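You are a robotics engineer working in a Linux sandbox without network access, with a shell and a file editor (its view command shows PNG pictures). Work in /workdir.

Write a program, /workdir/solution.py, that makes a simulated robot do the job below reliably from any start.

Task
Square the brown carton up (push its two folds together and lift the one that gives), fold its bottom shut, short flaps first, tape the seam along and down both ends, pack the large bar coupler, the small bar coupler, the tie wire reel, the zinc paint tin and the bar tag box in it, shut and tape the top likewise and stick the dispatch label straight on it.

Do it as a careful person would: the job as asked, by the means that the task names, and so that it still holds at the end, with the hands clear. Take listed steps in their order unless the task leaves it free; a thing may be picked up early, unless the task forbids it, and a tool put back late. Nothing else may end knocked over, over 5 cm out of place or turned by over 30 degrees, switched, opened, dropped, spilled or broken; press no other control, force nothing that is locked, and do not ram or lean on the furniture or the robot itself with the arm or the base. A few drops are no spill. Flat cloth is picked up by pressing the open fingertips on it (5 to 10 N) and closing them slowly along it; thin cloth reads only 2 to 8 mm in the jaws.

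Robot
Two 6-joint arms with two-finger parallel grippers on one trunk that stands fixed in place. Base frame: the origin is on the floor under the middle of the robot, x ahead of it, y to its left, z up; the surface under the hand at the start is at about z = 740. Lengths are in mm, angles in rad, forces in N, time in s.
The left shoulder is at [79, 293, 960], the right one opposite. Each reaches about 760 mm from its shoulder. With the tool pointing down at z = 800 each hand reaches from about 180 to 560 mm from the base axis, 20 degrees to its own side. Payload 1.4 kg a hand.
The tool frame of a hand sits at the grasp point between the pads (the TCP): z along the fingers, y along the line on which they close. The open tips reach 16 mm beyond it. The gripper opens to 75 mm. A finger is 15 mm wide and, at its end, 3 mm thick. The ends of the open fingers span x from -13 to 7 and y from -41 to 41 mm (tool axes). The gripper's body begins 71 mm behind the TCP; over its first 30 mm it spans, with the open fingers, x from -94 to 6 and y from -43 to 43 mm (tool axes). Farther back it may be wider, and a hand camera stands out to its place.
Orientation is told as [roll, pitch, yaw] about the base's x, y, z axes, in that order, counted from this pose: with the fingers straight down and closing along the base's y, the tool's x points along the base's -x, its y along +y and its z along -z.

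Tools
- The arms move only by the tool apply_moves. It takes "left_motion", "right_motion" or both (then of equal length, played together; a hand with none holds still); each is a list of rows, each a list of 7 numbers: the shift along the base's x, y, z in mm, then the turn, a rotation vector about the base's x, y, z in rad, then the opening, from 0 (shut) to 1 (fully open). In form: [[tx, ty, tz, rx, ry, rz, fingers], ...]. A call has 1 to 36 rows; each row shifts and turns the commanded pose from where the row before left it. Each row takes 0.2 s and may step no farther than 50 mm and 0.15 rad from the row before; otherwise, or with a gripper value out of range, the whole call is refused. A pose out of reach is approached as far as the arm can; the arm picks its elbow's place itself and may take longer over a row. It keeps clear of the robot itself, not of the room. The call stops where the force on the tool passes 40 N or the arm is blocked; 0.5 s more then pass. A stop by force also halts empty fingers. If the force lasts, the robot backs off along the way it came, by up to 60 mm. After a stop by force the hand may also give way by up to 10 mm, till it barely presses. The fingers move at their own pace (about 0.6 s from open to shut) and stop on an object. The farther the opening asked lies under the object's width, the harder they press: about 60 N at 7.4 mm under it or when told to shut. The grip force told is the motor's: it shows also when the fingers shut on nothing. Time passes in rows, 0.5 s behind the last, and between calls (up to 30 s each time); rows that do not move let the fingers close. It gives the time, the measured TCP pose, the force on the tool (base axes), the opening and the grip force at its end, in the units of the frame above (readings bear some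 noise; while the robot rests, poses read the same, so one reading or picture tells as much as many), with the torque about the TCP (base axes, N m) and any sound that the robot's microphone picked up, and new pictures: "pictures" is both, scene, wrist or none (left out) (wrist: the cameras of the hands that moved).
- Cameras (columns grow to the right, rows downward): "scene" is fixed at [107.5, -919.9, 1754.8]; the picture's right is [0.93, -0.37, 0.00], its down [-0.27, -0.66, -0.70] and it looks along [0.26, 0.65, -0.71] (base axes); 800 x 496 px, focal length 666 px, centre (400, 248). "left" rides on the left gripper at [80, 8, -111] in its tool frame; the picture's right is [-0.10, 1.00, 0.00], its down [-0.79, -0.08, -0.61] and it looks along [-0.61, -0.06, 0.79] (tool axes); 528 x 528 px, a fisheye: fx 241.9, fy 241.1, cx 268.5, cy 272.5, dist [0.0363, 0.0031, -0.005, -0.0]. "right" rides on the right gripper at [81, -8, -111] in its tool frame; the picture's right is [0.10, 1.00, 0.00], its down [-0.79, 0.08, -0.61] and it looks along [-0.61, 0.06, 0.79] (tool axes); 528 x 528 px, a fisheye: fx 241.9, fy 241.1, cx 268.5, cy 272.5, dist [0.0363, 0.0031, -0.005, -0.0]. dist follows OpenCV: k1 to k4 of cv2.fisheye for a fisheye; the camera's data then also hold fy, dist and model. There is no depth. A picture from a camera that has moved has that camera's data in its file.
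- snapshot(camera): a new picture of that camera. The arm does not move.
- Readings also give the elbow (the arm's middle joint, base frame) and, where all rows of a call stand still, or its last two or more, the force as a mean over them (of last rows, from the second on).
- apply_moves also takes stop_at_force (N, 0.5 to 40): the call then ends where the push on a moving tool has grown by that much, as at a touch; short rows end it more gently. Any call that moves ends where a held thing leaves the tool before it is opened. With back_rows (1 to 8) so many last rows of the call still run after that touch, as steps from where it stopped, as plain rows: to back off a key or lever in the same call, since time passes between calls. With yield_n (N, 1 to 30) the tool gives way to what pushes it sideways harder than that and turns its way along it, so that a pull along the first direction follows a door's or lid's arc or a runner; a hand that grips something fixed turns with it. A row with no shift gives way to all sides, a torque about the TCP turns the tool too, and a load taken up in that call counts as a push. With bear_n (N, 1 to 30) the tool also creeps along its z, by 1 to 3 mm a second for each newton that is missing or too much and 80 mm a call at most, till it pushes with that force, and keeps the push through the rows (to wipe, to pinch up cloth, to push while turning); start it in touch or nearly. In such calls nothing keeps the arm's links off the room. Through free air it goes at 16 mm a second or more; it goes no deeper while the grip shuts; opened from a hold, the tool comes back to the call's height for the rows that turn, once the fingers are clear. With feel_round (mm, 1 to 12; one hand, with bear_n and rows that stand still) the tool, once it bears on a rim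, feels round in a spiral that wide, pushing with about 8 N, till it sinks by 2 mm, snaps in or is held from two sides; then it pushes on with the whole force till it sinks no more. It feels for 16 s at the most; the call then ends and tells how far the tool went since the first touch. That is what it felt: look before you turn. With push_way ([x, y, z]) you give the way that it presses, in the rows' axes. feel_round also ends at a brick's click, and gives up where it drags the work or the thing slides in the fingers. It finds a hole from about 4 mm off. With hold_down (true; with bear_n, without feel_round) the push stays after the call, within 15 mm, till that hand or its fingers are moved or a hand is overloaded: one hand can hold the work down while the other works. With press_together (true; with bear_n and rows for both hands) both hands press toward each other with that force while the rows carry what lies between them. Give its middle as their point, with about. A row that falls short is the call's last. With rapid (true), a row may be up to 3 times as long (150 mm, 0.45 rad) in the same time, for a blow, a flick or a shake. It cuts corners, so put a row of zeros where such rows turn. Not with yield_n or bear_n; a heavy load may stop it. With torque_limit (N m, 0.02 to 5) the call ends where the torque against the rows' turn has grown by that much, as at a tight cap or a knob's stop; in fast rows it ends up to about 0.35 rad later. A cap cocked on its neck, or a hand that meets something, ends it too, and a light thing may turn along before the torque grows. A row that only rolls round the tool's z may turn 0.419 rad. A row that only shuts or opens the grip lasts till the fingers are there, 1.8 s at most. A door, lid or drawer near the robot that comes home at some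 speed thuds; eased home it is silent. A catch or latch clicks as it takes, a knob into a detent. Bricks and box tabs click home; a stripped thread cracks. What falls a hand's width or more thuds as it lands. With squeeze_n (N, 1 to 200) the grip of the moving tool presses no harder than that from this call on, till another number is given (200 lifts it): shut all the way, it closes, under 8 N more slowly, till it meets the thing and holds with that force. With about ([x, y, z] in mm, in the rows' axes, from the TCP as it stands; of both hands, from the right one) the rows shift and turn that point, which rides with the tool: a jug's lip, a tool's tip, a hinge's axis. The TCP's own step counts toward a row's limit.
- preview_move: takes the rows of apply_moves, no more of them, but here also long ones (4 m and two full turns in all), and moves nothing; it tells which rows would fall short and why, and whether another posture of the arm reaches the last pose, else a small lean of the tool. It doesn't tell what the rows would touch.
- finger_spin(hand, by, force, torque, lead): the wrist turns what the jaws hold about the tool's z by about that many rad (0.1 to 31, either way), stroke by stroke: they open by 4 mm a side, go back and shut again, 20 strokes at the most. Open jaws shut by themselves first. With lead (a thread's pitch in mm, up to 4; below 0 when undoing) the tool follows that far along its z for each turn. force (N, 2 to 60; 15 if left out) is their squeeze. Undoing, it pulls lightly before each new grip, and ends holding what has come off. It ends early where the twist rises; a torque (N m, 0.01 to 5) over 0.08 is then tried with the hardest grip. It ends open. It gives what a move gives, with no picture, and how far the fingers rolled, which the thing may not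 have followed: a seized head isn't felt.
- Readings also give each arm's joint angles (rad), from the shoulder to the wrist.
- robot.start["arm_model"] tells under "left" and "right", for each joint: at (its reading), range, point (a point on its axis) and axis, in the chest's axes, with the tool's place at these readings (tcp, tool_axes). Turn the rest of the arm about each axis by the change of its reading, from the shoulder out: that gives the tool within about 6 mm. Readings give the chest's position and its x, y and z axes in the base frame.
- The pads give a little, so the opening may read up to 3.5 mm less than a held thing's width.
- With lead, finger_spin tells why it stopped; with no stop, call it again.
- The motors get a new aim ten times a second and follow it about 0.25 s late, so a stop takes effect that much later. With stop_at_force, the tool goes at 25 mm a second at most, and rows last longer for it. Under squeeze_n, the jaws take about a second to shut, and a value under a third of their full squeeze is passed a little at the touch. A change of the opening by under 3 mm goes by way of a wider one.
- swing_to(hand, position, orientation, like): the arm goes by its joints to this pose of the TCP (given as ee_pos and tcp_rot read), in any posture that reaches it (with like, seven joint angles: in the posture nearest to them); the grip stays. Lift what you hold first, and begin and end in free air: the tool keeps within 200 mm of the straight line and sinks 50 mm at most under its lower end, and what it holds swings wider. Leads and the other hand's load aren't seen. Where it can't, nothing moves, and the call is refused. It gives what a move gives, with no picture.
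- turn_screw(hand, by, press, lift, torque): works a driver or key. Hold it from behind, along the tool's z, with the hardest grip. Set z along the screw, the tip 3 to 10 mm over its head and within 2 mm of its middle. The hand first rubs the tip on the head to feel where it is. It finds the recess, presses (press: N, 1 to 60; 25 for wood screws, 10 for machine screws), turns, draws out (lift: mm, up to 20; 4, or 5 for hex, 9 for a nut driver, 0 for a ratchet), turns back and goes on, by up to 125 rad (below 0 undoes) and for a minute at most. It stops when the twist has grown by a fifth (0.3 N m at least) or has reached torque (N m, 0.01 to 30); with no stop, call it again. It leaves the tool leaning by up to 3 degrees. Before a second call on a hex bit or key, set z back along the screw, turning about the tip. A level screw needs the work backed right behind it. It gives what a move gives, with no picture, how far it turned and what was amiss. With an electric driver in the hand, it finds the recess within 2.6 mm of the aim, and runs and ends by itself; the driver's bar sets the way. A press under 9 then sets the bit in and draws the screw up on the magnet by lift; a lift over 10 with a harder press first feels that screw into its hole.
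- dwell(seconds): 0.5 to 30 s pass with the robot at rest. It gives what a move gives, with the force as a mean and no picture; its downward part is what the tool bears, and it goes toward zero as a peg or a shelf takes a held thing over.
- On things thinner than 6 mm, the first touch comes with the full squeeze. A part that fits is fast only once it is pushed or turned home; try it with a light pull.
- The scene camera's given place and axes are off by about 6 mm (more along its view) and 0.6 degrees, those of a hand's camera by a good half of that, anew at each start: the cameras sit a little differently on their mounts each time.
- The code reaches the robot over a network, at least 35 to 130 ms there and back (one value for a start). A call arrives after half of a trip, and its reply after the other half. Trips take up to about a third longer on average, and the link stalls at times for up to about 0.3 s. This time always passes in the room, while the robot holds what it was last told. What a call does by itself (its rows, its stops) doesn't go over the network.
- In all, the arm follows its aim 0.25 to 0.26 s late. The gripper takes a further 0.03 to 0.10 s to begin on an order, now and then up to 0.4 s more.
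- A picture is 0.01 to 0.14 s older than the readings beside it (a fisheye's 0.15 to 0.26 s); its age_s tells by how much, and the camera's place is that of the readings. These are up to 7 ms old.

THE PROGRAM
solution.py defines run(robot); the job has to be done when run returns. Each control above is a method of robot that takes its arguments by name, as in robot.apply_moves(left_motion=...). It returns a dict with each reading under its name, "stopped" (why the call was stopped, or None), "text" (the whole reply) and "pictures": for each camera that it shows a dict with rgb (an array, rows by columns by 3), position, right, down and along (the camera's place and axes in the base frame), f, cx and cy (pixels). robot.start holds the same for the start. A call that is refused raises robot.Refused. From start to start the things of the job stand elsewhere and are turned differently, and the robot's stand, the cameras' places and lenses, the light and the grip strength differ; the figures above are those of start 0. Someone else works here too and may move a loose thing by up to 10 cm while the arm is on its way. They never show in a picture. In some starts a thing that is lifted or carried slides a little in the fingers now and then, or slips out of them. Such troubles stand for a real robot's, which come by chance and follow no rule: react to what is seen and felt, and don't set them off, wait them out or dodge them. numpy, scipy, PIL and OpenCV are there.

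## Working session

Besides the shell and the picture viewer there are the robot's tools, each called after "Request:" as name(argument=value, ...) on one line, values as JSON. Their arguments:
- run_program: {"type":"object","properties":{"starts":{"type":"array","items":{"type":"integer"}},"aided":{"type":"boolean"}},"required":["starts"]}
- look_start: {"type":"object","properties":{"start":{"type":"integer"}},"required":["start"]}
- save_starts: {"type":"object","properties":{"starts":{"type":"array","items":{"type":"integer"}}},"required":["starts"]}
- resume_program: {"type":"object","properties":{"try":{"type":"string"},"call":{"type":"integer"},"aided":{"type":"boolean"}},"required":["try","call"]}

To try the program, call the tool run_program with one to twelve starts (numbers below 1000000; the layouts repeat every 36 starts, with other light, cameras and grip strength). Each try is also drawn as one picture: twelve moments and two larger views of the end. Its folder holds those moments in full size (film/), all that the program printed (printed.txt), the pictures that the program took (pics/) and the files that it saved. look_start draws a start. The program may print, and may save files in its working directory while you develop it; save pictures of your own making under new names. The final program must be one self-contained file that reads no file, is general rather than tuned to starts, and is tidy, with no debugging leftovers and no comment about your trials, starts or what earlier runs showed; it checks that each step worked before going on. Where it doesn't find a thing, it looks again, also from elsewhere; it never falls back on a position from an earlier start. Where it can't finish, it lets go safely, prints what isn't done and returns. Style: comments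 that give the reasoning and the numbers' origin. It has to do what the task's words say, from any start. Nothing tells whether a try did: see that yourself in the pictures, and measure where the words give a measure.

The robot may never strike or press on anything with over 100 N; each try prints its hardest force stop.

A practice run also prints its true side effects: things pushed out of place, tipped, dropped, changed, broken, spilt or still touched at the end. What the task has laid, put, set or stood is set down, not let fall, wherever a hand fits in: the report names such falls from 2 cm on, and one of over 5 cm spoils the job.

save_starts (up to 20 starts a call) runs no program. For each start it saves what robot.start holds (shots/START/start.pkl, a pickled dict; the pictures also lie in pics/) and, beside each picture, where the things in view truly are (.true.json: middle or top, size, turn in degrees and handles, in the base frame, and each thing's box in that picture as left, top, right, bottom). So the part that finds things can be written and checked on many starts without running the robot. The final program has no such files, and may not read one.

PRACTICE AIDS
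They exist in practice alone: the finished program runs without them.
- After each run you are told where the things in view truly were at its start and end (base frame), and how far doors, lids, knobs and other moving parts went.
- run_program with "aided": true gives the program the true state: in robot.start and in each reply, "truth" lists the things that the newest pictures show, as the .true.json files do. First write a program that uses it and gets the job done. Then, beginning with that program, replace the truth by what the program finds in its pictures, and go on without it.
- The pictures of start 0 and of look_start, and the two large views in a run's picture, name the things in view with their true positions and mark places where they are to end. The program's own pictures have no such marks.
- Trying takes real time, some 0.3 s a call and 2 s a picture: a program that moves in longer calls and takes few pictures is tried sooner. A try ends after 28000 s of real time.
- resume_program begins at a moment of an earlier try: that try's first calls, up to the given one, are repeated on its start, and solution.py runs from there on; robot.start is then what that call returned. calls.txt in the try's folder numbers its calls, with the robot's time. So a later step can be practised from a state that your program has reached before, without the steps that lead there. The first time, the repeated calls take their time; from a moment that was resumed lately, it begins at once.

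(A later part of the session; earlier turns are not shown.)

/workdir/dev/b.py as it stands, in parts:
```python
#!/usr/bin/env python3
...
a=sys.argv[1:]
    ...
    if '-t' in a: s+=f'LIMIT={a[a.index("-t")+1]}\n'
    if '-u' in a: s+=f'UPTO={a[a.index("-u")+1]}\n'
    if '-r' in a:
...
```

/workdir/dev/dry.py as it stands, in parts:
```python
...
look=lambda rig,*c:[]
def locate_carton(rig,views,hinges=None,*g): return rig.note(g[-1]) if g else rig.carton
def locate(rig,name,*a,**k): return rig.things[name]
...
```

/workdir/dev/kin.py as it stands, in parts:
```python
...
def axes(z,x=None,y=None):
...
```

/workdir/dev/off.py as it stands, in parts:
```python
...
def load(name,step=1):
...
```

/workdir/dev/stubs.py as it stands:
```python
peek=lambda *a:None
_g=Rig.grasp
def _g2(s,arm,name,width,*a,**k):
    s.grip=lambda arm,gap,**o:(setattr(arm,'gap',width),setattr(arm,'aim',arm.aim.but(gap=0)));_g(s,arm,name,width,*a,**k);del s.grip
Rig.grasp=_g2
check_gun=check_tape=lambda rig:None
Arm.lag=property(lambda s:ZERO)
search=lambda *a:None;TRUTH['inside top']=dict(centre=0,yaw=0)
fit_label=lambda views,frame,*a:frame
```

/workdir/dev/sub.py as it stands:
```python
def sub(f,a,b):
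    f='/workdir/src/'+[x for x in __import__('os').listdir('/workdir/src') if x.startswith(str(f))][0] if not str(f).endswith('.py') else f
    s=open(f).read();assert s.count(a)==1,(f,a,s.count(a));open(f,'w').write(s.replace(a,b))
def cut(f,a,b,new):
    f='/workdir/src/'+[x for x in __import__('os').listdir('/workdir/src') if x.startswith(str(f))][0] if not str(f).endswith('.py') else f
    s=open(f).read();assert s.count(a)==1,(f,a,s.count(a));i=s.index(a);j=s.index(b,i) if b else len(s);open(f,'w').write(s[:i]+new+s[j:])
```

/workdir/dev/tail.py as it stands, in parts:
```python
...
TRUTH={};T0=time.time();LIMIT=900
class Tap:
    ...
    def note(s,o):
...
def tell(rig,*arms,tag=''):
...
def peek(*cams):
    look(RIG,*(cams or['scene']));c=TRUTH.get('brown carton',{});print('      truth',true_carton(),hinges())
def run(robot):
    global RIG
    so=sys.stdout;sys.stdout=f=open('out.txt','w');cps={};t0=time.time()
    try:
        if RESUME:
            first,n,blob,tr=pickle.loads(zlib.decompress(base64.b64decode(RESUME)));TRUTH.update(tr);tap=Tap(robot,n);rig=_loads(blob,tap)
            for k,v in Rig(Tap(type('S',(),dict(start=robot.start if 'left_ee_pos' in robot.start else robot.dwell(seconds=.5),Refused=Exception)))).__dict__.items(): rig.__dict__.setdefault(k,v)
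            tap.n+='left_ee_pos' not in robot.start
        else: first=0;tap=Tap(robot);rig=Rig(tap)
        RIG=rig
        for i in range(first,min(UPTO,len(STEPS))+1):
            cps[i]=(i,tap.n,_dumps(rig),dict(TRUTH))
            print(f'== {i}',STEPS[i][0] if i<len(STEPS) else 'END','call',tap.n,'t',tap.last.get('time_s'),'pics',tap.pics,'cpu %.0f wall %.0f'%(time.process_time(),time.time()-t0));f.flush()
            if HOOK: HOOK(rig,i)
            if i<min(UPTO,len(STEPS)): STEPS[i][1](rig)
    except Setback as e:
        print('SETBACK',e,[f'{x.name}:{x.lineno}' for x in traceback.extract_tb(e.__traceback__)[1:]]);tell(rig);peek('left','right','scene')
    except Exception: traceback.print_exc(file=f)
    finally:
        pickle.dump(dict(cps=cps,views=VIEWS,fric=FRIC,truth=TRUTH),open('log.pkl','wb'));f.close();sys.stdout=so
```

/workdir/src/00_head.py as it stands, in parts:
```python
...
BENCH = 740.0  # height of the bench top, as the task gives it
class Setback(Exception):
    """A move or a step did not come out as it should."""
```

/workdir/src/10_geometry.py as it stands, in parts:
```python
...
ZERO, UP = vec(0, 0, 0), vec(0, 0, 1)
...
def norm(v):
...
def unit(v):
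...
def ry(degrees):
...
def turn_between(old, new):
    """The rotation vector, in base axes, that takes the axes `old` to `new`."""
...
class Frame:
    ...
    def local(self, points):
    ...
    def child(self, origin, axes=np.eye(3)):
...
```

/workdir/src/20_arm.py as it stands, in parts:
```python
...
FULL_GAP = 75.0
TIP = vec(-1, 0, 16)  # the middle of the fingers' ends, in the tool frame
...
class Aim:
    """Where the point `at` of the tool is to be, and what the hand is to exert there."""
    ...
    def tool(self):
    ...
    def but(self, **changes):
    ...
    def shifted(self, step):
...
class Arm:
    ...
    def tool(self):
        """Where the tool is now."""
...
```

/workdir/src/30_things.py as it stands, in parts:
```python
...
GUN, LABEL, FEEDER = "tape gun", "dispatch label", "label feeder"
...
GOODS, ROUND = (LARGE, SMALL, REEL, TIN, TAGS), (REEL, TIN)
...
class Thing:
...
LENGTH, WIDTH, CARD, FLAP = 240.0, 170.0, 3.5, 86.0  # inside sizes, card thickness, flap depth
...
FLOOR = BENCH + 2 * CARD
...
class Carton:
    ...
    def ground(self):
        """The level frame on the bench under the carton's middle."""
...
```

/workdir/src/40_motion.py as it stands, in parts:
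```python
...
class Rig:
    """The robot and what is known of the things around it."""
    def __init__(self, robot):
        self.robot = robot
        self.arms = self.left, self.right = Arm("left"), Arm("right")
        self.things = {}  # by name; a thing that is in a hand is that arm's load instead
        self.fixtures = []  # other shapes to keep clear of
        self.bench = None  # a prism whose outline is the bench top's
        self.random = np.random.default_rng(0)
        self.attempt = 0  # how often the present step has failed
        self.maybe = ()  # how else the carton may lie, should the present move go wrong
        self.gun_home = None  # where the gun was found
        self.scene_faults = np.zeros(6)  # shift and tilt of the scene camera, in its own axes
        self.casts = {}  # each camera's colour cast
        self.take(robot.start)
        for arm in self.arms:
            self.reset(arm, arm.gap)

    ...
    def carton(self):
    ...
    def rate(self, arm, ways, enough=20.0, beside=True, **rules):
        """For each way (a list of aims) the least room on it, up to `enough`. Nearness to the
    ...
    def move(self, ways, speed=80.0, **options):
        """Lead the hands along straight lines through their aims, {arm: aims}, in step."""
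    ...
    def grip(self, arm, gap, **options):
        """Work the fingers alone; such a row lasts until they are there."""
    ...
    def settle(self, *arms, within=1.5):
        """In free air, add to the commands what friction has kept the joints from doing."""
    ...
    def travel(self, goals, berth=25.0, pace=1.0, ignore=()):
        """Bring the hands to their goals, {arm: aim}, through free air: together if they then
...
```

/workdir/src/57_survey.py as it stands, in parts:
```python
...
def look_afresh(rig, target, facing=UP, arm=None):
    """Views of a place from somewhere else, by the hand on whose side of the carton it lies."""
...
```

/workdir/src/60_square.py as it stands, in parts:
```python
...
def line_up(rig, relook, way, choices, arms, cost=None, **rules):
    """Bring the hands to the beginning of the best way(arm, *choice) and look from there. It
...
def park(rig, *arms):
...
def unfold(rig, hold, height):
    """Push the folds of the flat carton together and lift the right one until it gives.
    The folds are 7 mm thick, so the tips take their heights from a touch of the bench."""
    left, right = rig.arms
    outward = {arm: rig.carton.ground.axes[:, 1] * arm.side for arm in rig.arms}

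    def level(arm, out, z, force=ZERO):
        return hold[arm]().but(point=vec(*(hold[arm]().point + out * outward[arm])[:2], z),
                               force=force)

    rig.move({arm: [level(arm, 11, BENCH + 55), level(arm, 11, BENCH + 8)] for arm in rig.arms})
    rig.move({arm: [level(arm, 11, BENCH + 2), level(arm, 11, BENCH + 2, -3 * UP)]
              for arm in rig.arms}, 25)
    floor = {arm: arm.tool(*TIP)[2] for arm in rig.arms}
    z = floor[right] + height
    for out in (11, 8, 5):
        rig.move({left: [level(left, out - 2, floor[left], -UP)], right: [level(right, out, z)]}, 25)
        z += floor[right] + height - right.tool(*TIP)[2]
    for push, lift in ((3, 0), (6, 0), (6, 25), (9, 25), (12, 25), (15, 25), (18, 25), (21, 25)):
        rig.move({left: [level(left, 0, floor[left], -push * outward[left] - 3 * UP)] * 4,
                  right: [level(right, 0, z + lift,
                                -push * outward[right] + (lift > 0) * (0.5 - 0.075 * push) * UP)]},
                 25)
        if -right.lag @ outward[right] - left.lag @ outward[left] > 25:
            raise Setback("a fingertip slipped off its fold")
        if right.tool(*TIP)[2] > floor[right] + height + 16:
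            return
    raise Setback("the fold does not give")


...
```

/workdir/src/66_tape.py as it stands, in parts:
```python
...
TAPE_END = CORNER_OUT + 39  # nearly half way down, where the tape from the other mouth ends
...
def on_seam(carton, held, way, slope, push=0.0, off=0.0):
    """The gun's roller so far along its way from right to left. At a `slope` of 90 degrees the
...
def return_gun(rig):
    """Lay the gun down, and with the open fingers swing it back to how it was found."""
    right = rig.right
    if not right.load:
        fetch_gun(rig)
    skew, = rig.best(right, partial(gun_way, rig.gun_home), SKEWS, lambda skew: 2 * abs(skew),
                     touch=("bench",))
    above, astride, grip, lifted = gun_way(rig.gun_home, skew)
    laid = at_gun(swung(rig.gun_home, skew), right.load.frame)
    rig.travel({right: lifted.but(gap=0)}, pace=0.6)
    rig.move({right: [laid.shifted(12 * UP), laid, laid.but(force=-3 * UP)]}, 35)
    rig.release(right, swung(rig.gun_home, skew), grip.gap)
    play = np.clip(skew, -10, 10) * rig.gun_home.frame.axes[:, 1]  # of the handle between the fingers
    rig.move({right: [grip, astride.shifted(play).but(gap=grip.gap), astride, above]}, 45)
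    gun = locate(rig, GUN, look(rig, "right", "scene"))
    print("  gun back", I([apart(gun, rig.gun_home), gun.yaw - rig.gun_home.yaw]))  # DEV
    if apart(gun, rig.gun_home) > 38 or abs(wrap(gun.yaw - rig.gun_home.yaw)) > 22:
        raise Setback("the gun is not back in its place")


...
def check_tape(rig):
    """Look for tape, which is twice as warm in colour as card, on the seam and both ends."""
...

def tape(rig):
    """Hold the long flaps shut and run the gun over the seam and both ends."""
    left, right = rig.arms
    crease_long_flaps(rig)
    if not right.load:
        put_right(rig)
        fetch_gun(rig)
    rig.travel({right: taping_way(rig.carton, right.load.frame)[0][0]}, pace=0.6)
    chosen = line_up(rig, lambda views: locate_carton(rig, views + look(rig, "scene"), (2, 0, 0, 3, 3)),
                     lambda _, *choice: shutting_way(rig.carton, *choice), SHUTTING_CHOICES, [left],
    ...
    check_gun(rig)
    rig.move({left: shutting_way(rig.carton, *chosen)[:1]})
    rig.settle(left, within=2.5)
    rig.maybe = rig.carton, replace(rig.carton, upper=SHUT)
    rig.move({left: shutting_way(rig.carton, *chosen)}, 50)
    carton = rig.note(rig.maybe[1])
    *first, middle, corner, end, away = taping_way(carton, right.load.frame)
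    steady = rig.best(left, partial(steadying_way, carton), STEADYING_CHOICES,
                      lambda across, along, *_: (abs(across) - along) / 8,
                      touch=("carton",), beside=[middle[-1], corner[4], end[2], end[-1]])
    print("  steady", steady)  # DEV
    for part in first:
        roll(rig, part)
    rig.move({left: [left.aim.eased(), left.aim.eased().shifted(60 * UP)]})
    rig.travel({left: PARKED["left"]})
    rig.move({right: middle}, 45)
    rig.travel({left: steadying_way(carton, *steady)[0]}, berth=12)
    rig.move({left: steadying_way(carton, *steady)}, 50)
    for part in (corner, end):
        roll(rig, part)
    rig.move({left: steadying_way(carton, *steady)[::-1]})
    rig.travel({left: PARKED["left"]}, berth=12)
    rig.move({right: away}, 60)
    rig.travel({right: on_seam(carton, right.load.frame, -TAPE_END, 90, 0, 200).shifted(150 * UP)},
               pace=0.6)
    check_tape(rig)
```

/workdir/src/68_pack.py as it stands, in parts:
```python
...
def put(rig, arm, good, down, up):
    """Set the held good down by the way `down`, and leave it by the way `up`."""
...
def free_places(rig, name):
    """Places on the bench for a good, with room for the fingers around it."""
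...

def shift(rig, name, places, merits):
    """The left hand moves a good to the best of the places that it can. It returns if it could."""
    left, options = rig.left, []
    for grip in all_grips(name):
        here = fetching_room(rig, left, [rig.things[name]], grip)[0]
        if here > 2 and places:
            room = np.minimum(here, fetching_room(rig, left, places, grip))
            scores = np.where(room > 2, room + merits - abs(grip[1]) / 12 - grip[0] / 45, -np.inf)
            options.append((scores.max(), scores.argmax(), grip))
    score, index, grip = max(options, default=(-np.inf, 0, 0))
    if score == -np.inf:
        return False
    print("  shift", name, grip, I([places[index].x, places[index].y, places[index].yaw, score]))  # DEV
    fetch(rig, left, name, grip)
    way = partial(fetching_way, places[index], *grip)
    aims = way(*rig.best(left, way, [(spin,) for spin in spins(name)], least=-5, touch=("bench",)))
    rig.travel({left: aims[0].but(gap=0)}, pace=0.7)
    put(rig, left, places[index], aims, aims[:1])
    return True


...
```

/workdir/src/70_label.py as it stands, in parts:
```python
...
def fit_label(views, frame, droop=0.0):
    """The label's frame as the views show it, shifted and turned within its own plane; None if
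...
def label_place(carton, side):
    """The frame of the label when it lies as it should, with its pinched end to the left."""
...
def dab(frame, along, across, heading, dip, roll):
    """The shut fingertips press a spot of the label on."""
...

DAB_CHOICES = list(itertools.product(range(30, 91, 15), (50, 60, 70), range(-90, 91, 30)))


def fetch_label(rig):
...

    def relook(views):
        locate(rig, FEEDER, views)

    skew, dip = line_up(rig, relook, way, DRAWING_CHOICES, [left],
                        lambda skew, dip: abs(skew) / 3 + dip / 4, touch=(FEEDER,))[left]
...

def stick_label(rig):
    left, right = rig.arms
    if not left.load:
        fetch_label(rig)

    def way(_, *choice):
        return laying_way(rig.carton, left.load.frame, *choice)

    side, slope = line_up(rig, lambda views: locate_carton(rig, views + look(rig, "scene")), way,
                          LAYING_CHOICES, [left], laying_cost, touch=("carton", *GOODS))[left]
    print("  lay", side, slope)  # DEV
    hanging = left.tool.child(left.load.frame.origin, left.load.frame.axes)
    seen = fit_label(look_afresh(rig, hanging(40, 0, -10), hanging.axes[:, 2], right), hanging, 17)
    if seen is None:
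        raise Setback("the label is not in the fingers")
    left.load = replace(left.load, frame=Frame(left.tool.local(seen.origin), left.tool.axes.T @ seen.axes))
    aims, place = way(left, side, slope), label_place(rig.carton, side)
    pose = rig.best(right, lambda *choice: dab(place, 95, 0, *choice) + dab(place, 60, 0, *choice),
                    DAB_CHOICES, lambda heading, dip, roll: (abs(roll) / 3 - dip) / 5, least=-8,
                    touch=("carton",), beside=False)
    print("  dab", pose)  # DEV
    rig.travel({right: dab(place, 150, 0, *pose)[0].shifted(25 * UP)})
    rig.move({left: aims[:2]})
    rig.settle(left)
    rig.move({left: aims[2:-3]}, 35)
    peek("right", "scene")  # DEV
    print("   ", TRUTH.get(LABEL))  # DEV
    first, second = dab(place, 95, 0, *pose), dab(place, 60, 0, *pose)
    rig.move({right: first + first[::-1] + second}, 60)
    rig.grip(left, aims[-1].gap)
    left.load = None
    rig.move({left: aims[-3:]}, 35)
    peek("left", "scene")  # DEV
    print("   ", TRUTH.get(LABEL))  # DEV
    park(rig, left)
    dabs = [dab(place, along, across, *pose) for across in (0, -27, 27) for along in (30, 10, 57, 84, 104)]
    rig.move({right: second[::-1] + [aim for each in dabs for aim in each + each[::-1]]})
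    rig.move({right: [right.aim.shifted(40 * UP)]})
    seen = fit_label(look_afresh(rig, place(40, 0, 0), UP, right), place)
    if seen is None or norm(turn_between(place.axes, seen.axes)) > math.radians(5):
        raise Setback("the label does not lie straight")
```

```bash
cd /workdir; cat dev/off.py; ls runs | tail -5; ls runs/079_start2 runs/079_start2/film; tail -30 runs/079_start2/out.txt | cut -c1-220
```

```text
"""offline helpers: exec(open('/workdir/dev/off.py').read())"""
import os; os.environ['OPENBLAS_NUM_THREADS']='1'
import glob,json
from PIL import Image
for _f in sorted(glob.glob('/workdir/src/*.py'))+['/workdir/dev/tail.py']: exec(compile(open(_f).read(),_f,'exec'))
LIMIT=1e9
class Fake:
    class Refused(Exception): pass
    def __init__(s,start): s.start=dict(start); s.o={k:v for k,v in start.items() if k not in('pictures','arm_model')}; s.o['time_s']=0
    def apply_moves(s,**k):
        o=dict(s.o);n=0
        for h in('left','right'):
            p=np.array(o[h+'_ee_pos']);R=Rotation.from_euler('xyz',o[h+'_tcp_rot']).as_matrix()
            for r in k.get(h+'_motion',[]):
                assert norm(r[:3])<50 and norm(r[3:6])<0.15,r
                p=p+r[:3];R=rotation(r[3:6])@R;o[h+'_finger_gap']=r[6]*75;n=len(k[h+'_motion'])
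            o[h+'_ee_pos']=p;o[h+'_tcp_rot']=Rotation.from_matrix(R).as_euler('xyz')
        o['time_s']=round(o['time_s']+n*.2+.6,1);s.o=o;return o
    def snapshot(s,camera): return {'pictures':{camera:s.start['pictures'][camera]}}
    def dwell(s,seconds): return s.o
    def swing_to(s,**k): return s.o
def shot(n):
    global RIG
    RIG=Rig(Tap(Fake(pickle.load(open(f'/workdir/shots/{n}/start.pkl','rb')))));return RIG
class Run:
    def __init__(s,name):
        s.dir=f'/workdir/runs/{name}';s.log=pickle.load(open(s.dir+'/log.pkl','rb'));s.meta=s.log['views'];s.files={}
        for c in('left','right','scene'):
            fs=sorted(glob.glob(f'{s.dir}/pics/*_{c}.png'),key=lambda f:int(os.path.basename(f).split('_')[0]));ms=[i for i,m in enumerate(s.meta) if m['camera']==c]
            s.files.update(zip(ms,fs[len(fs)-len(ms):]))
    def rig(s,i): return _loads(s.meta[i]['rig'],shot(0).robot)
    def view(s,i,rig=None):
        f=s.files[i];p=json.load(open(f.replace('.png','.json')));p['rgb']=np.array(Image.open(f).convert('RGB'))
        assert int(p['rgb'][::7,::7].sum())==s.meta[i]['sum'],f
        r=_loads(s.meta[i]['rig']);v=View.__new__(View);_vi(v,r,s.meta[i]['camera'],p)
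        if rig: v.place(rig)
        v.index=i;return v
def draw(view,prisms,others=(),im=None,col=(255,0,255),spacing=6):
    im=view.rgb.copy() if im is None else im
    for u in view.outline(prisms,others,spacing)[2]: im[int(round(u[1])),int(round(u[0]))]=col
    return im
def mont(ims,cols,w,names=None,out='/workdir/tmp/a.png'):
    ims=[cv2.resize(i,(w,int(i.shape[0]*w/i.shape[1])),interpolation=cv2.INTER_AREA) for i in ims];h=max(i.shape[0] for i in ims)
    M=np.full((h*((len(ims)-1)//cols+1),w*cols,3),255,np.uint8)
    for k,i in enumerate(ims):
        if names: cv2.putText(i,str(names[k]),(2,12),0,.45,(255,255,0))
        M[k//cols*h:k//cols*h+i.shape[0],k%cols*w:k%cols*w+w]=i
    Image.fromarray(M).save(out)
def true_thing(T,name):
    t=T.get(name)
    if not t: return None
    off={LARGE:90,SMALL:90,TAGS:0,REEL:0,TIN:0,FEEDER:-90,LABEL:-90,GUN:0}[name]
    return Thing(name,t['centre'][0],t['centre'][1],t['yaw']+off,t['foot_top_z'][0])
def crop(v,p,mm,im=None,out=120):
    u=v.project(p);h=mm*v.lens['f']/norm(p-v.frame.origin);k=out/2/h
    return cv2.warpAffine(v.rgb if im is None else im,np.array([[k,0,out/2-k*u[0]],[0,k,out/2-k*u[1]]]),(out,out),flags=cv2.INTER_CUBIC),(lambda px:(px-u)*k+out/2)
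def cropdraw(v,prisms,mm,out=120,others=(),spacing=8,centre=None):
    im,f=crop(v,prisms[0].frame.origin if centre is None else centre,mm,out=out)
    for u in f(v.outline(prisms,others,spacing)[2]): cv2.circle(im,(int(round(u[0])),int(round(u[1]))),1 if out>150 else 0,(255,0,255),-1)
    return im
def load(name,step=1):
    r=Run(name);rig=_loads(r.log['cps'][step][2],shot(0).robot)
    if name.startswith('051'):
        rig.casts={}
        for m in r.meta: g=_loads(m['rig']);g.casts={};m['rig']=_dumps(g)
    return r,rig
import inspect
_s=open('/workdir/src/50_vision.py').read();_s=_s[_s.index('def fit('):_s.index('def hand_cameras')]
exec(_s.replace('def fit(','def fit_size(').replace("np.array([f.axes for f in frames])","np.array([p.frame.axes*p.extent/o.extent for p,o in zip(model(trial),prisms)])"))
def layout(n):
    rig=shot(n);rig.things,rig.bench,rig.fixtures=_loads(pickle.load(open('/workdir/tmp/lay2.pkl','rb'))[n]);return rig
def checkpoint(name,step):
    global RIG
    rig=load(name,step)[1];f=rig.robot._r
    for a in rig.arms:
        p=Posture(a.side,a.sent[None]);f.o[a.name+'_ee_pos']=p.tcp[0];f.o[a.name+'_tcp_rot']=Rotation.from_matrix(p.axes[0]@DOWNWARD).as_euler('xyz')
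    RIG=rig;return rig
075_start2
076_start2
077_start2
078_start2
079_start2
runs/079_start2:
calls.txt
film
film.png
log.pkl
out.txt
pics
printed.txt
solution.py

runs/079_start2/film:
00_651s.png
01_687s.png
02_724s.png
03_762s.png
04_772s.png
05_790s.png
06_793s.png
07_801s.png
08_812s.png
09_856s.png
10_860s.png
11_860s.png
== 9 label call 407 t 771.8 pics 0 cpu 1 wall 0
  search label feeder 0.51 1.00 56 [ 2.6 -0.8  0.5]
  pinch -5 26 Thing(name='label feeder', x=np.float64(579.6107011935565), y=np.float64(71.01558124334365), yaw=np.float64(-179.4984386464996), foot=740.0) {'name': 'label feeder', 'centre': [581.0, 70.0, 777.0], 'size': 
      truth 467,-138,5,90 bbf=90? fbf=90? lbf=90 rbf=90? btf=90 ftf=90 ltf=90 rtf=90 bw=90 lw=90 rw=90
  match 0.90 0.95 255 [ 466.4 -136.4    4.7   90.2   90.    90.    90.    90. ] [-2.1 -0.9 -0.6  0. ]
  lay -1 36
  label [ 2.5 -3.5 -1.6 -6.7 -1.1] 1.00 112 422,-168,939 3 {'centre': [423.0, -163.0, 933.0], 'yaw': -176.0, 'tilt': 48, 'foot_top_z': [893.0, 974.0]}
  dab (30, 70, 0)
      truth 467,-138,5,90 bbf=90? fbf=90? lbf=90 rbf=90? btf=90 ftf=90 ltf=90 rtf=90 bw=90 lw=90 rw=90
    {'name': 'dispatch label', 'centre': [426.0, -145.0, 857.0], 'size': [76.0, 114.0, 0.0], 'yaw': -175.0, 'tilt': 1, 'foot_top_z': [845.0, 870.0], 'call': 428}
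      truth 467,-137,5,90 bbf=90? fbf=90? lbf=90 rbf=90? btf=90 ftf=90 ltf=90 rtf=90 bw=90 lw=90 rw=90
    {'name': 'dispatch label', 'centre': [426.0, -141.0, 846.0], 'size': [76.0, 114.0, 0.0], 'yaw': -175.0, 'tilt': 0, 'foot_top_z': [844.0, 848.0], 'call': 433}
  label [-1.  -0.5 -0.  -0.  -0. ] 1.00 124 424,-139,844 5 {'centre': [426.0, -141.0, 845.0], 'yaw': -175.0, 'tilt': 0, 'foot_top_z': [845.0, 845.0]}
== 10 END call 443 t 859.5 pics 12 cpu 3 wall 145
```

View /workdir/runs/079_start2/film.png

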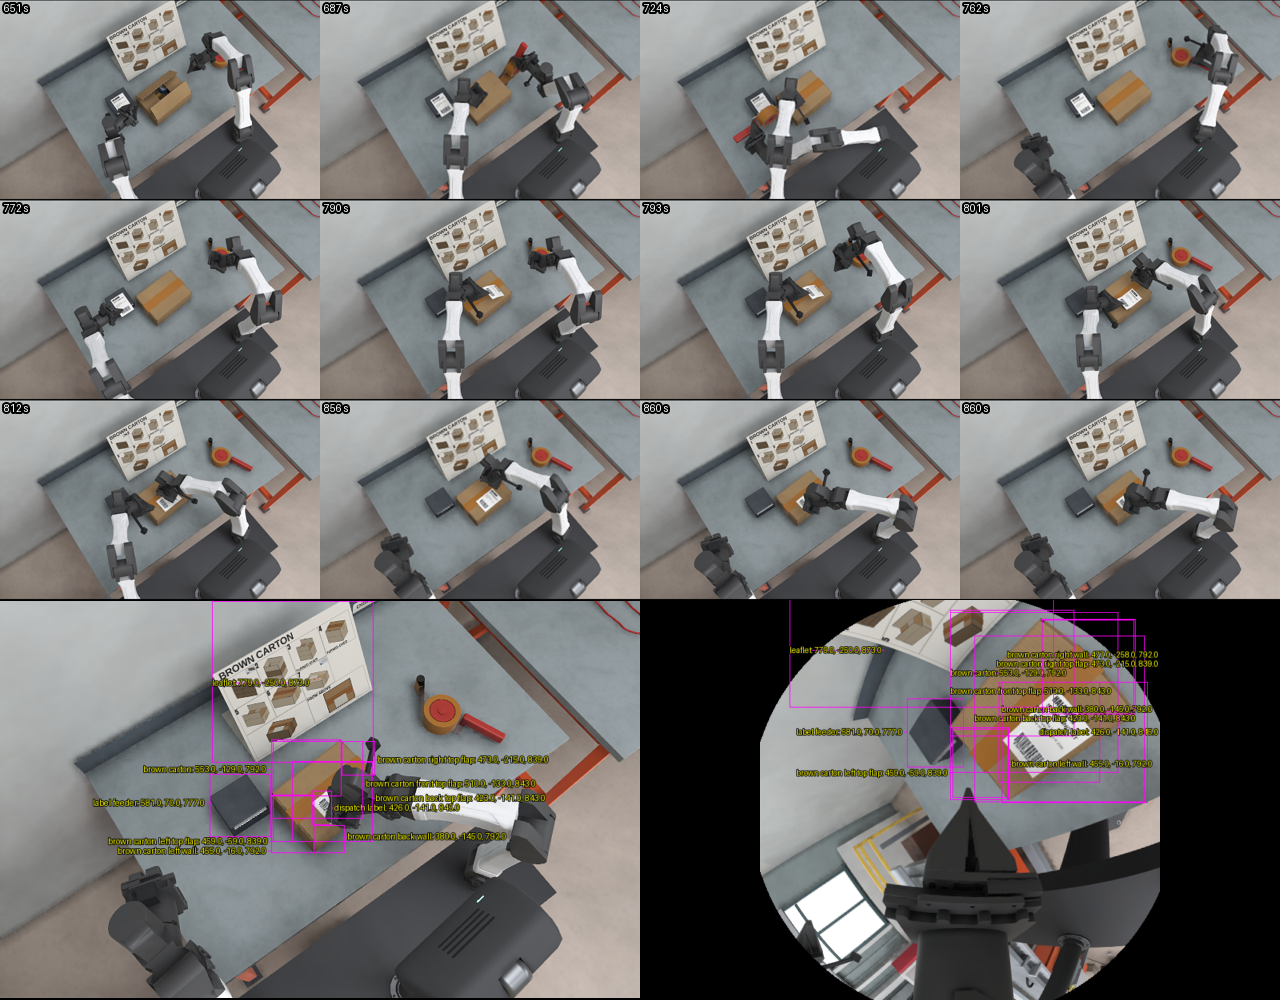

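```bash
cd /workdir; cat > src/90_run.py <<'EOF'
# ---------------------------------------------------------------------------------------------
# The job
# ---------------------------------------------------------------------------------------------

ATTEMPTS = 5
# Each step takes up the work from whatever state an earlier attempt at it has left.
STEPS = (("find the things", survey),
         ("square the carton up", square_up),
         ("stand it with its bottom up", stand_up),
         ("fold the bottom in", fold_in),
         ("tape the bottom", tape),
         ("turn the carton over", turn_over),
         *[(f"pack the {name}", partial(pack, name=name)) for name in GOODS],
         ("fold the top in", fold_in),
         ("tape the top", tape),
         ("lay the label on", lay_label),
         ("press the label down", press_label))


def back_out(rig, arm):
    """A way out of a tight spot, in steps toward more room; in doubt up and backward."""
    steps = unit(np.array(list(itertools.product((-1, 0, 1), (-1, 0, 1), (0, 1))), float))
    way = [arm.aim]
    for _ in range(12):
        tries = [way[-1].shifted(20 * step).but(axes=ry(tilt) @ way[-1].axes)
                 for tilt in (0, -5) for step in steps]
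        room = rig.rate(arm, [[aim] for aim in tries], enough=40)
        bias = steps @ (5 * UP - 4 * way[-1].axes[:, 2])
        best = np.argmax(room + np.r_[bias, bias - 2])
        way.append(tries[best])
        if len(way) > 3 and room[best] > 30:
            break
    return way


def let_go(rig):
    """Take the forces off, see what the hands still hold, and bring them into the open."""
    rig.move({arm: [Aim(arm.tool(*TIP), arm.tool.axes, arm.aim.gap)] for arm in rig.arms}, 40)
    for arm in rig.arms:
        if arm.load:
            rig.grip(arm, 0)
            if arm.load.name != LABEL and arm.gap < 10:  # all else is at least 20 mm thick
                note_fall(rig, arm)
        elif arm.aim.gap < arm.gap - 1.5:  # the fingers pinch something
            rig.grip(arm, min(arm.gap + 20, FULL_GAP))
    for arm in rig.arms:
        if rig.rate(arm, [[arm.aim]], enough=40)[0] < 30:
            rig.move({arm: back_out(rig, arm)}, 60)


def recover(rig):
    """After a setback, free the hands and see how the carton now is."""
    let_go(rig)
    if rig.bench is None:
        return
    if rig.left.load and rig.left.load.name in GOODS:
        leave(rig, rig.left)
    park(rig, *[arm for arm in rig.arms if not arm.load])
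    flat, shut = rig.carton.corner < 8, min(rig.carton.upper) > 85
    hinges = (8, 0, 0, 0, 0) if flat or shut or rig.carton.lying else (8, 15, 15, 15, 15)
    locate_carton(rig, look(rig, "scene", "left", "right"), hinges, rig.carton, *rig.maybe)


def carry_out(rig, task, step):
    """Try a step until it works; it returns whether it did."""
    for rig.attempt in range(ATTEMPTS):
        try:
            if rig.attempt:
                recover(rig)
            rig.maybe = ()
            step(rig)
            return True
        except Setback as setback:
            print(f"{task}: {setback}")
            failed(rig, setback)  # DEV
    return False


def clear_away(rig):
    """Lay down what the hands still hold, and take them away from the work."""
    for arm in rig.arms:
        if arm.load and arm.load.name == GUN:
            return_gun(rig)
        elif arm.load and arm.load.name in GOODS:
            leave(rig, arm)
    park(rig, *rig.arms)


def finish(rig, cleanly):
    for _ in range(3):
        try:
            if not cleanly:
                let_go(rig)
            clear_away(rig)
            return
        except Setback as setback:
            print(f"clearing away: {setback}")
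            cleanly = False


def run(robot):
    rig, left_over = Rig(robot), list(STEPS)
    while left_over and carry_out(rig, *left_over[0]):
        left_over.pop(0)
    finish(rig, not left_over)
    print("Not done: " + "; ".join(task for task, _ in left_over) if left_over else "All done.")
EOF
cat > tmp/e.py <<'EOF'
exec(open('/workdir/dev/sub.py').read())
# tape: split into run_gun / tape
sub(66,'''def tape(rig):
    """Hold the long flaps shut and run the gun over the seam and both ends."""''','''def run_gun(rig):
    """Hold the long flaps shut and run the gun over the seam and both ends."""''')
sub(66,'''    rig.move({right: away}, 60)
    rig.travel({right: on_seam(carton, right.load.frame, -TAPE_END, 90, 0, 200).shifted(150 * UP)},
               pace=0.6)
    check_tape(rig)
''','''    rig.move({right: away}, 60)


def tape(rig):
    if not rig.tape_laid:
        run_gun(rig)
        rig.tape_laid = True
    return_gun(rig)
    rig.tape_laid = False
    check_tape(rig)
''')
sub(66,'''lambda across, along, *_: (abs(across) - along) / 8,
''','''lambda across, along, *_: (abs(across) - along) / 8, least=-10,
''')
sub(40,'''        self.gun_home = None  # where the gun was found
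''','''        self.gun_home = None  # where the gun was found
        self.tape_laid = False  # the gun has done its run, but is not yet back there
        self.label = None  # the label's frame, once it lies on the carton
''')
# label: split
sub(70,'''    def relook(views):
        locate(rig, FEEDER, views)

    skew, dip = line_up(rig, relook, way,''','''    skew, dip = line_up(rig, partial(locate, rig, FEEDER), way,''')
sub(70,'def stick_label(rig):','def lay_label(rig):')
sub(70,'''    if seen is None:
        raise Setback("the label is not in the fingers")''','''    if seen is None:
        left.load = None
        raise Setback("the label is not in the fingers")''')
cut(70,'''    aims, place = way(left, side, slope), label_place(rig.carton, side)
''',None,'''    aims, place = way(left, side, slope), label_place(rig.carton, side)
    pose = dab_pose(rig, place)
    rig.travel({right: dab(place, 150, 0, *pose)[0].shifted(25 * UP)})
    rig.move({left: aims[:2]})
    rig.settle(left)
    rig.move({left: aims[2:-3]}, 35)
    peek("right", "scene")  # DEV
    print("   ", TRUTH.get(LABEL))  # DEV
    first, second = dab(place, 95, 0, *pose), dab(place, 60, 0, *pose)
    rig.move({right: first + first[::-1] + second}, 60)
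    rig.grip(left, aims[-1].gap)
    left.load, rig.label = None, place
    rig.move({left: aims[-3:]}, 35)
    rig.move({right: second[::-1]})
    peek("left", "scene")  # DEV
    print("   ", TRUTH.get(LABEL))  # DEV


def press_label(rig):
    right, place = rig.right, rig.label
    pose = dab_pose(rig, place)
    dabs = [dab(place, along, across, *pose)
            for across in (0, -27, 27) for along in (30, 10, 57, 84, 104)]
    park(rig, rig.left)
    rig.travel({right: dabs[0][0]})
    rig.move({right: [aim for each in dabs for aim in each + each[::-1]]})
    rig.move({right: [right.aim.shifted(40 * UP)]})
    seen = fit_label(look_afresh(rig, place(40, 0, 0), UP, right), place)
    if seen is None or norm(turn_between(place.axes, seen.axes)) > math.radians(5):
        raise Setback("the label does not lie straight")
''')
sub(70,'''DAB_CHOICES = list(itertools.product(range(30, 91, 15), (50, 60, 70), range(-90, 91, 30)))
''','''def dab_pose(rig, place):
    return rig.best(rig.right, lambda *pose: dab(place, 95, 0, *pose) + dab(place, 10, 0, *pose),
                    itertools.product(range(30, 91, 15), (50, 60, 70), range(-90, 91, 30)),
                    lambda heading, dip, roll: (abs(roll) / 3 - dip) / 5, least=-8,
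                    touch=("carton",), beside=False)
''')
sub(70,'''    left, right = rig.arms
    if not left.load:
        fetch_label(rig)
''','''    left, right = rig.arms
    if rig.label:
        return
    if not left.load:
        fetch_label(rig)
''')
# pack: leave, note_fall
sub(68,'''def shift(rig, name, places, merits):''','''def leave(rig, arm):
    """Set the held good down on the bench, as near as there is room."""
    name, held = arm.load.name, arm.load.frame

    def way(place):
        aim = Aim(place.frame.origin, place.frame.axes @ held.axes.T, min(arm.gap + 20, FULL_GAP),
                  at=held.origin)
        return [aim.shifted(80 * UP), aim.shifted(35 * UP), aim]

    places = [(replace(place, yaw=yaw),) for place in free_places(rig, name)[::3]
              for yaw in range(0, 360, 30)]
    place, = rig.best(arm, way, places, lambda place: norm(place.frame.origin - arm.aim.point) / 20,
                      touch=("bench",))
    rig.travel({arm: way(place)[0].but(gap=0)}, pace=0.7)
    put(rig, arm, place, way(place), way(place)[:1])


def note_fall(rig, arm):
    """The load has slipped out of the hand. It is to be looked for under where it was."""
    name, frame = arm.load.name, arm.tool.child(arm.load.frame.origin, arm.load.frame.axes)
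    inside = (np.abs(rig.carton.ground.local(frame.origin)[:2]) < (WIDTH / 2, LENGTH / 2)).all()
    yaw = math.degrees(math.atan2(frame.axes[1, 0], frame.axes[0, 0]))
    rig.note(Thing(name, *frame.origin[:2], yaw, FLOOR if inside and name in GOODS else BENCH))
    arm.load = None


def shift(rig, name, places, merits):''')
T='/workdir/dev/tail.py'
sub(T,'''            if i<min(UPTO,len(STEPS)): STEPS[i][1](rig)
''','''            if i<min(UPTO,len(STEPS)) and not carry_out(rig,*STEPS[i]): print('GAVE UP',STEPS[i][0]);finish(rig,False);break
            if i==len(STEPS): finish(rig,True);print('ALL DONE')
''')
sub(T,'''def run(robot):''','''def failed(rig,e):
    print('SETBACK',rig.robot.n,e,[f'{x.name}:{x.lineno}' for x in traceback.extract_tb(e.__traceback__)[1:]]);tell(rig);peek('left','right','scene');sys.stdout.flush()
def run(robot):''')
sub('/workdir/dev/b.py',"    if '-u' in a:","    if '-a' in a: s+=f'ATTEMPTS={a[a.index(\"-a\")+1]}\\n'\n    if '-u' in a:")
EOF
python3 tmp/e.py && python3 dev/b.py && (timeout 550 python3 dev/dry.py 1 14 2 0 12 > tmp/d0.txt 2>&1 & timeout 550 python3 dev/dry.py 1 14 1 3 29 > tmp/d1.txt 2>&1; wait; grep -E "^[0-9]|shift|slide|place|Error|File" tmp/d0.txt tmp/d1.txt | cut -c1-220)
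```

```text
tmp/d0.txt:  place 10 0,440,-125,5
tmp/d0.txt:  place 10 0,440,-125,5
tmp/d0.txt:  place 10 8,460,-133,5
tmp/d0.txt:  shift large bar coupler (0, 0) 300,120,0,40
tmp/d0.txt:  shift small bar coupler (90, -36) 320,120,150,27
tmp/d0.txt:  shift zinc paint tin (0, 0) 340,60,0,40
tmp/d0.txt:  shift bar tag box (0, -24) 320,60,45,38
tmp/d0.txt:2 24s 39s 74s 187s 217s 264s 314s 334s 380s 429s 465s 579s 619s 665s 460,-133,5 cpu 24
tmp/d0.txt:  place 10 0,440,-125,5
tmp/d0.txt:0 24s 38s 75s tape the bottom FAILS the gun is not back in its place tape:224 return_gun:150 440,-125,5 cpu 8
tmp/d0.txt:  slide (-40, 0, -30)
tmp/d0.txt:  place 10 0,440,-125,5
tmp/d0.txt:  place 10 0,440,-125,5
tmp/d0.txt:  place 10 0,460,-125,5
tmp/d0.txt:  shift large bar coupler (0, -36) 460,100,120,20
tmp/d0.txt:12 36s 50s 87s 197s 227s 273s pack the small bar coupler FAILS the small bar coupler cannot be passed to the right hand pack:241 take_up:231 pass_on:220 460,-125,5 cpu 18
tmp/d1.txt:  shift zinc paint tin (0, 0) 360,120,-11,17
tmp/d1.txt:  place 10 16,440,-141,5
tmp/d1.txt:  place 10 16,440,-141,5
tmp/d1.txt:  place 10 33,415,-149,5
tmp/d1.txt:  shift large bar coupler (0, 0) 280,200,150,40
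tmp/d1.txt:  shift small bar coupler (0, -36) 300,60,45,33
tmp/d1.txt:  shift bar tag box (0, 0) 320,40,60,40
tmp/d1.txt:1 45s 60s 96s 211s 241s 288s 335s 361s 382s 427s 462s 574s 612s 660s 415,-149,5 cpu 36
tmp/d1.txt:  slide (0, 15, 25)
tmp/d1.txt:  place 10 0,440,-125,5
tmp/d1.txt:3 35s 52s 90s tape the bottom FAILS the gun is not back in its place tape:224 return_gun:150 440,-125,5 cpu 9
tmp/d1.txt:  slide (-80, 15, -20)
tmp/d1.txt:  shift tie wire reel (0, 0) 500,300,-8,1
tmp/d1.txt:  place 2 8,455,-125,5
tmp/d1.txt:29 56s 71s 110s tape the bottom FAILS the right hand has no room (-285 mm at best) tape:222 run_gun:189 fetch_gun:104 455,-125,5 cpu 18
```

```bash
cd /workdir; cat > tmp/e.py <<'EOF'
exec(open('/workdir/dev/sub.py').read())
sub(66,'''    gun = locate(rig, GUN, look(rig, "right", "scene"))
''','''    rig.note(rig.gun_home)
    gun = locate(rig, GUN, look(rig, "right", "scene"))
''')
EOF
python3 tmp/e.py; python3 dev/b.py -t 3500 -a 3
(nohup bash -c 'python3 dev/dry.py 1 14 $(seq 0 2 35) > tmp/d0.txt 2>&1' >/dev/null 2>&1 &) ; (nohup bash -c 'python3 dev/dry.py 1 14 $(seq 1 2 35) > tmp/d1.txt 2>&1' >/dev/null 2>&1 &)
```

```text
(no output)
```

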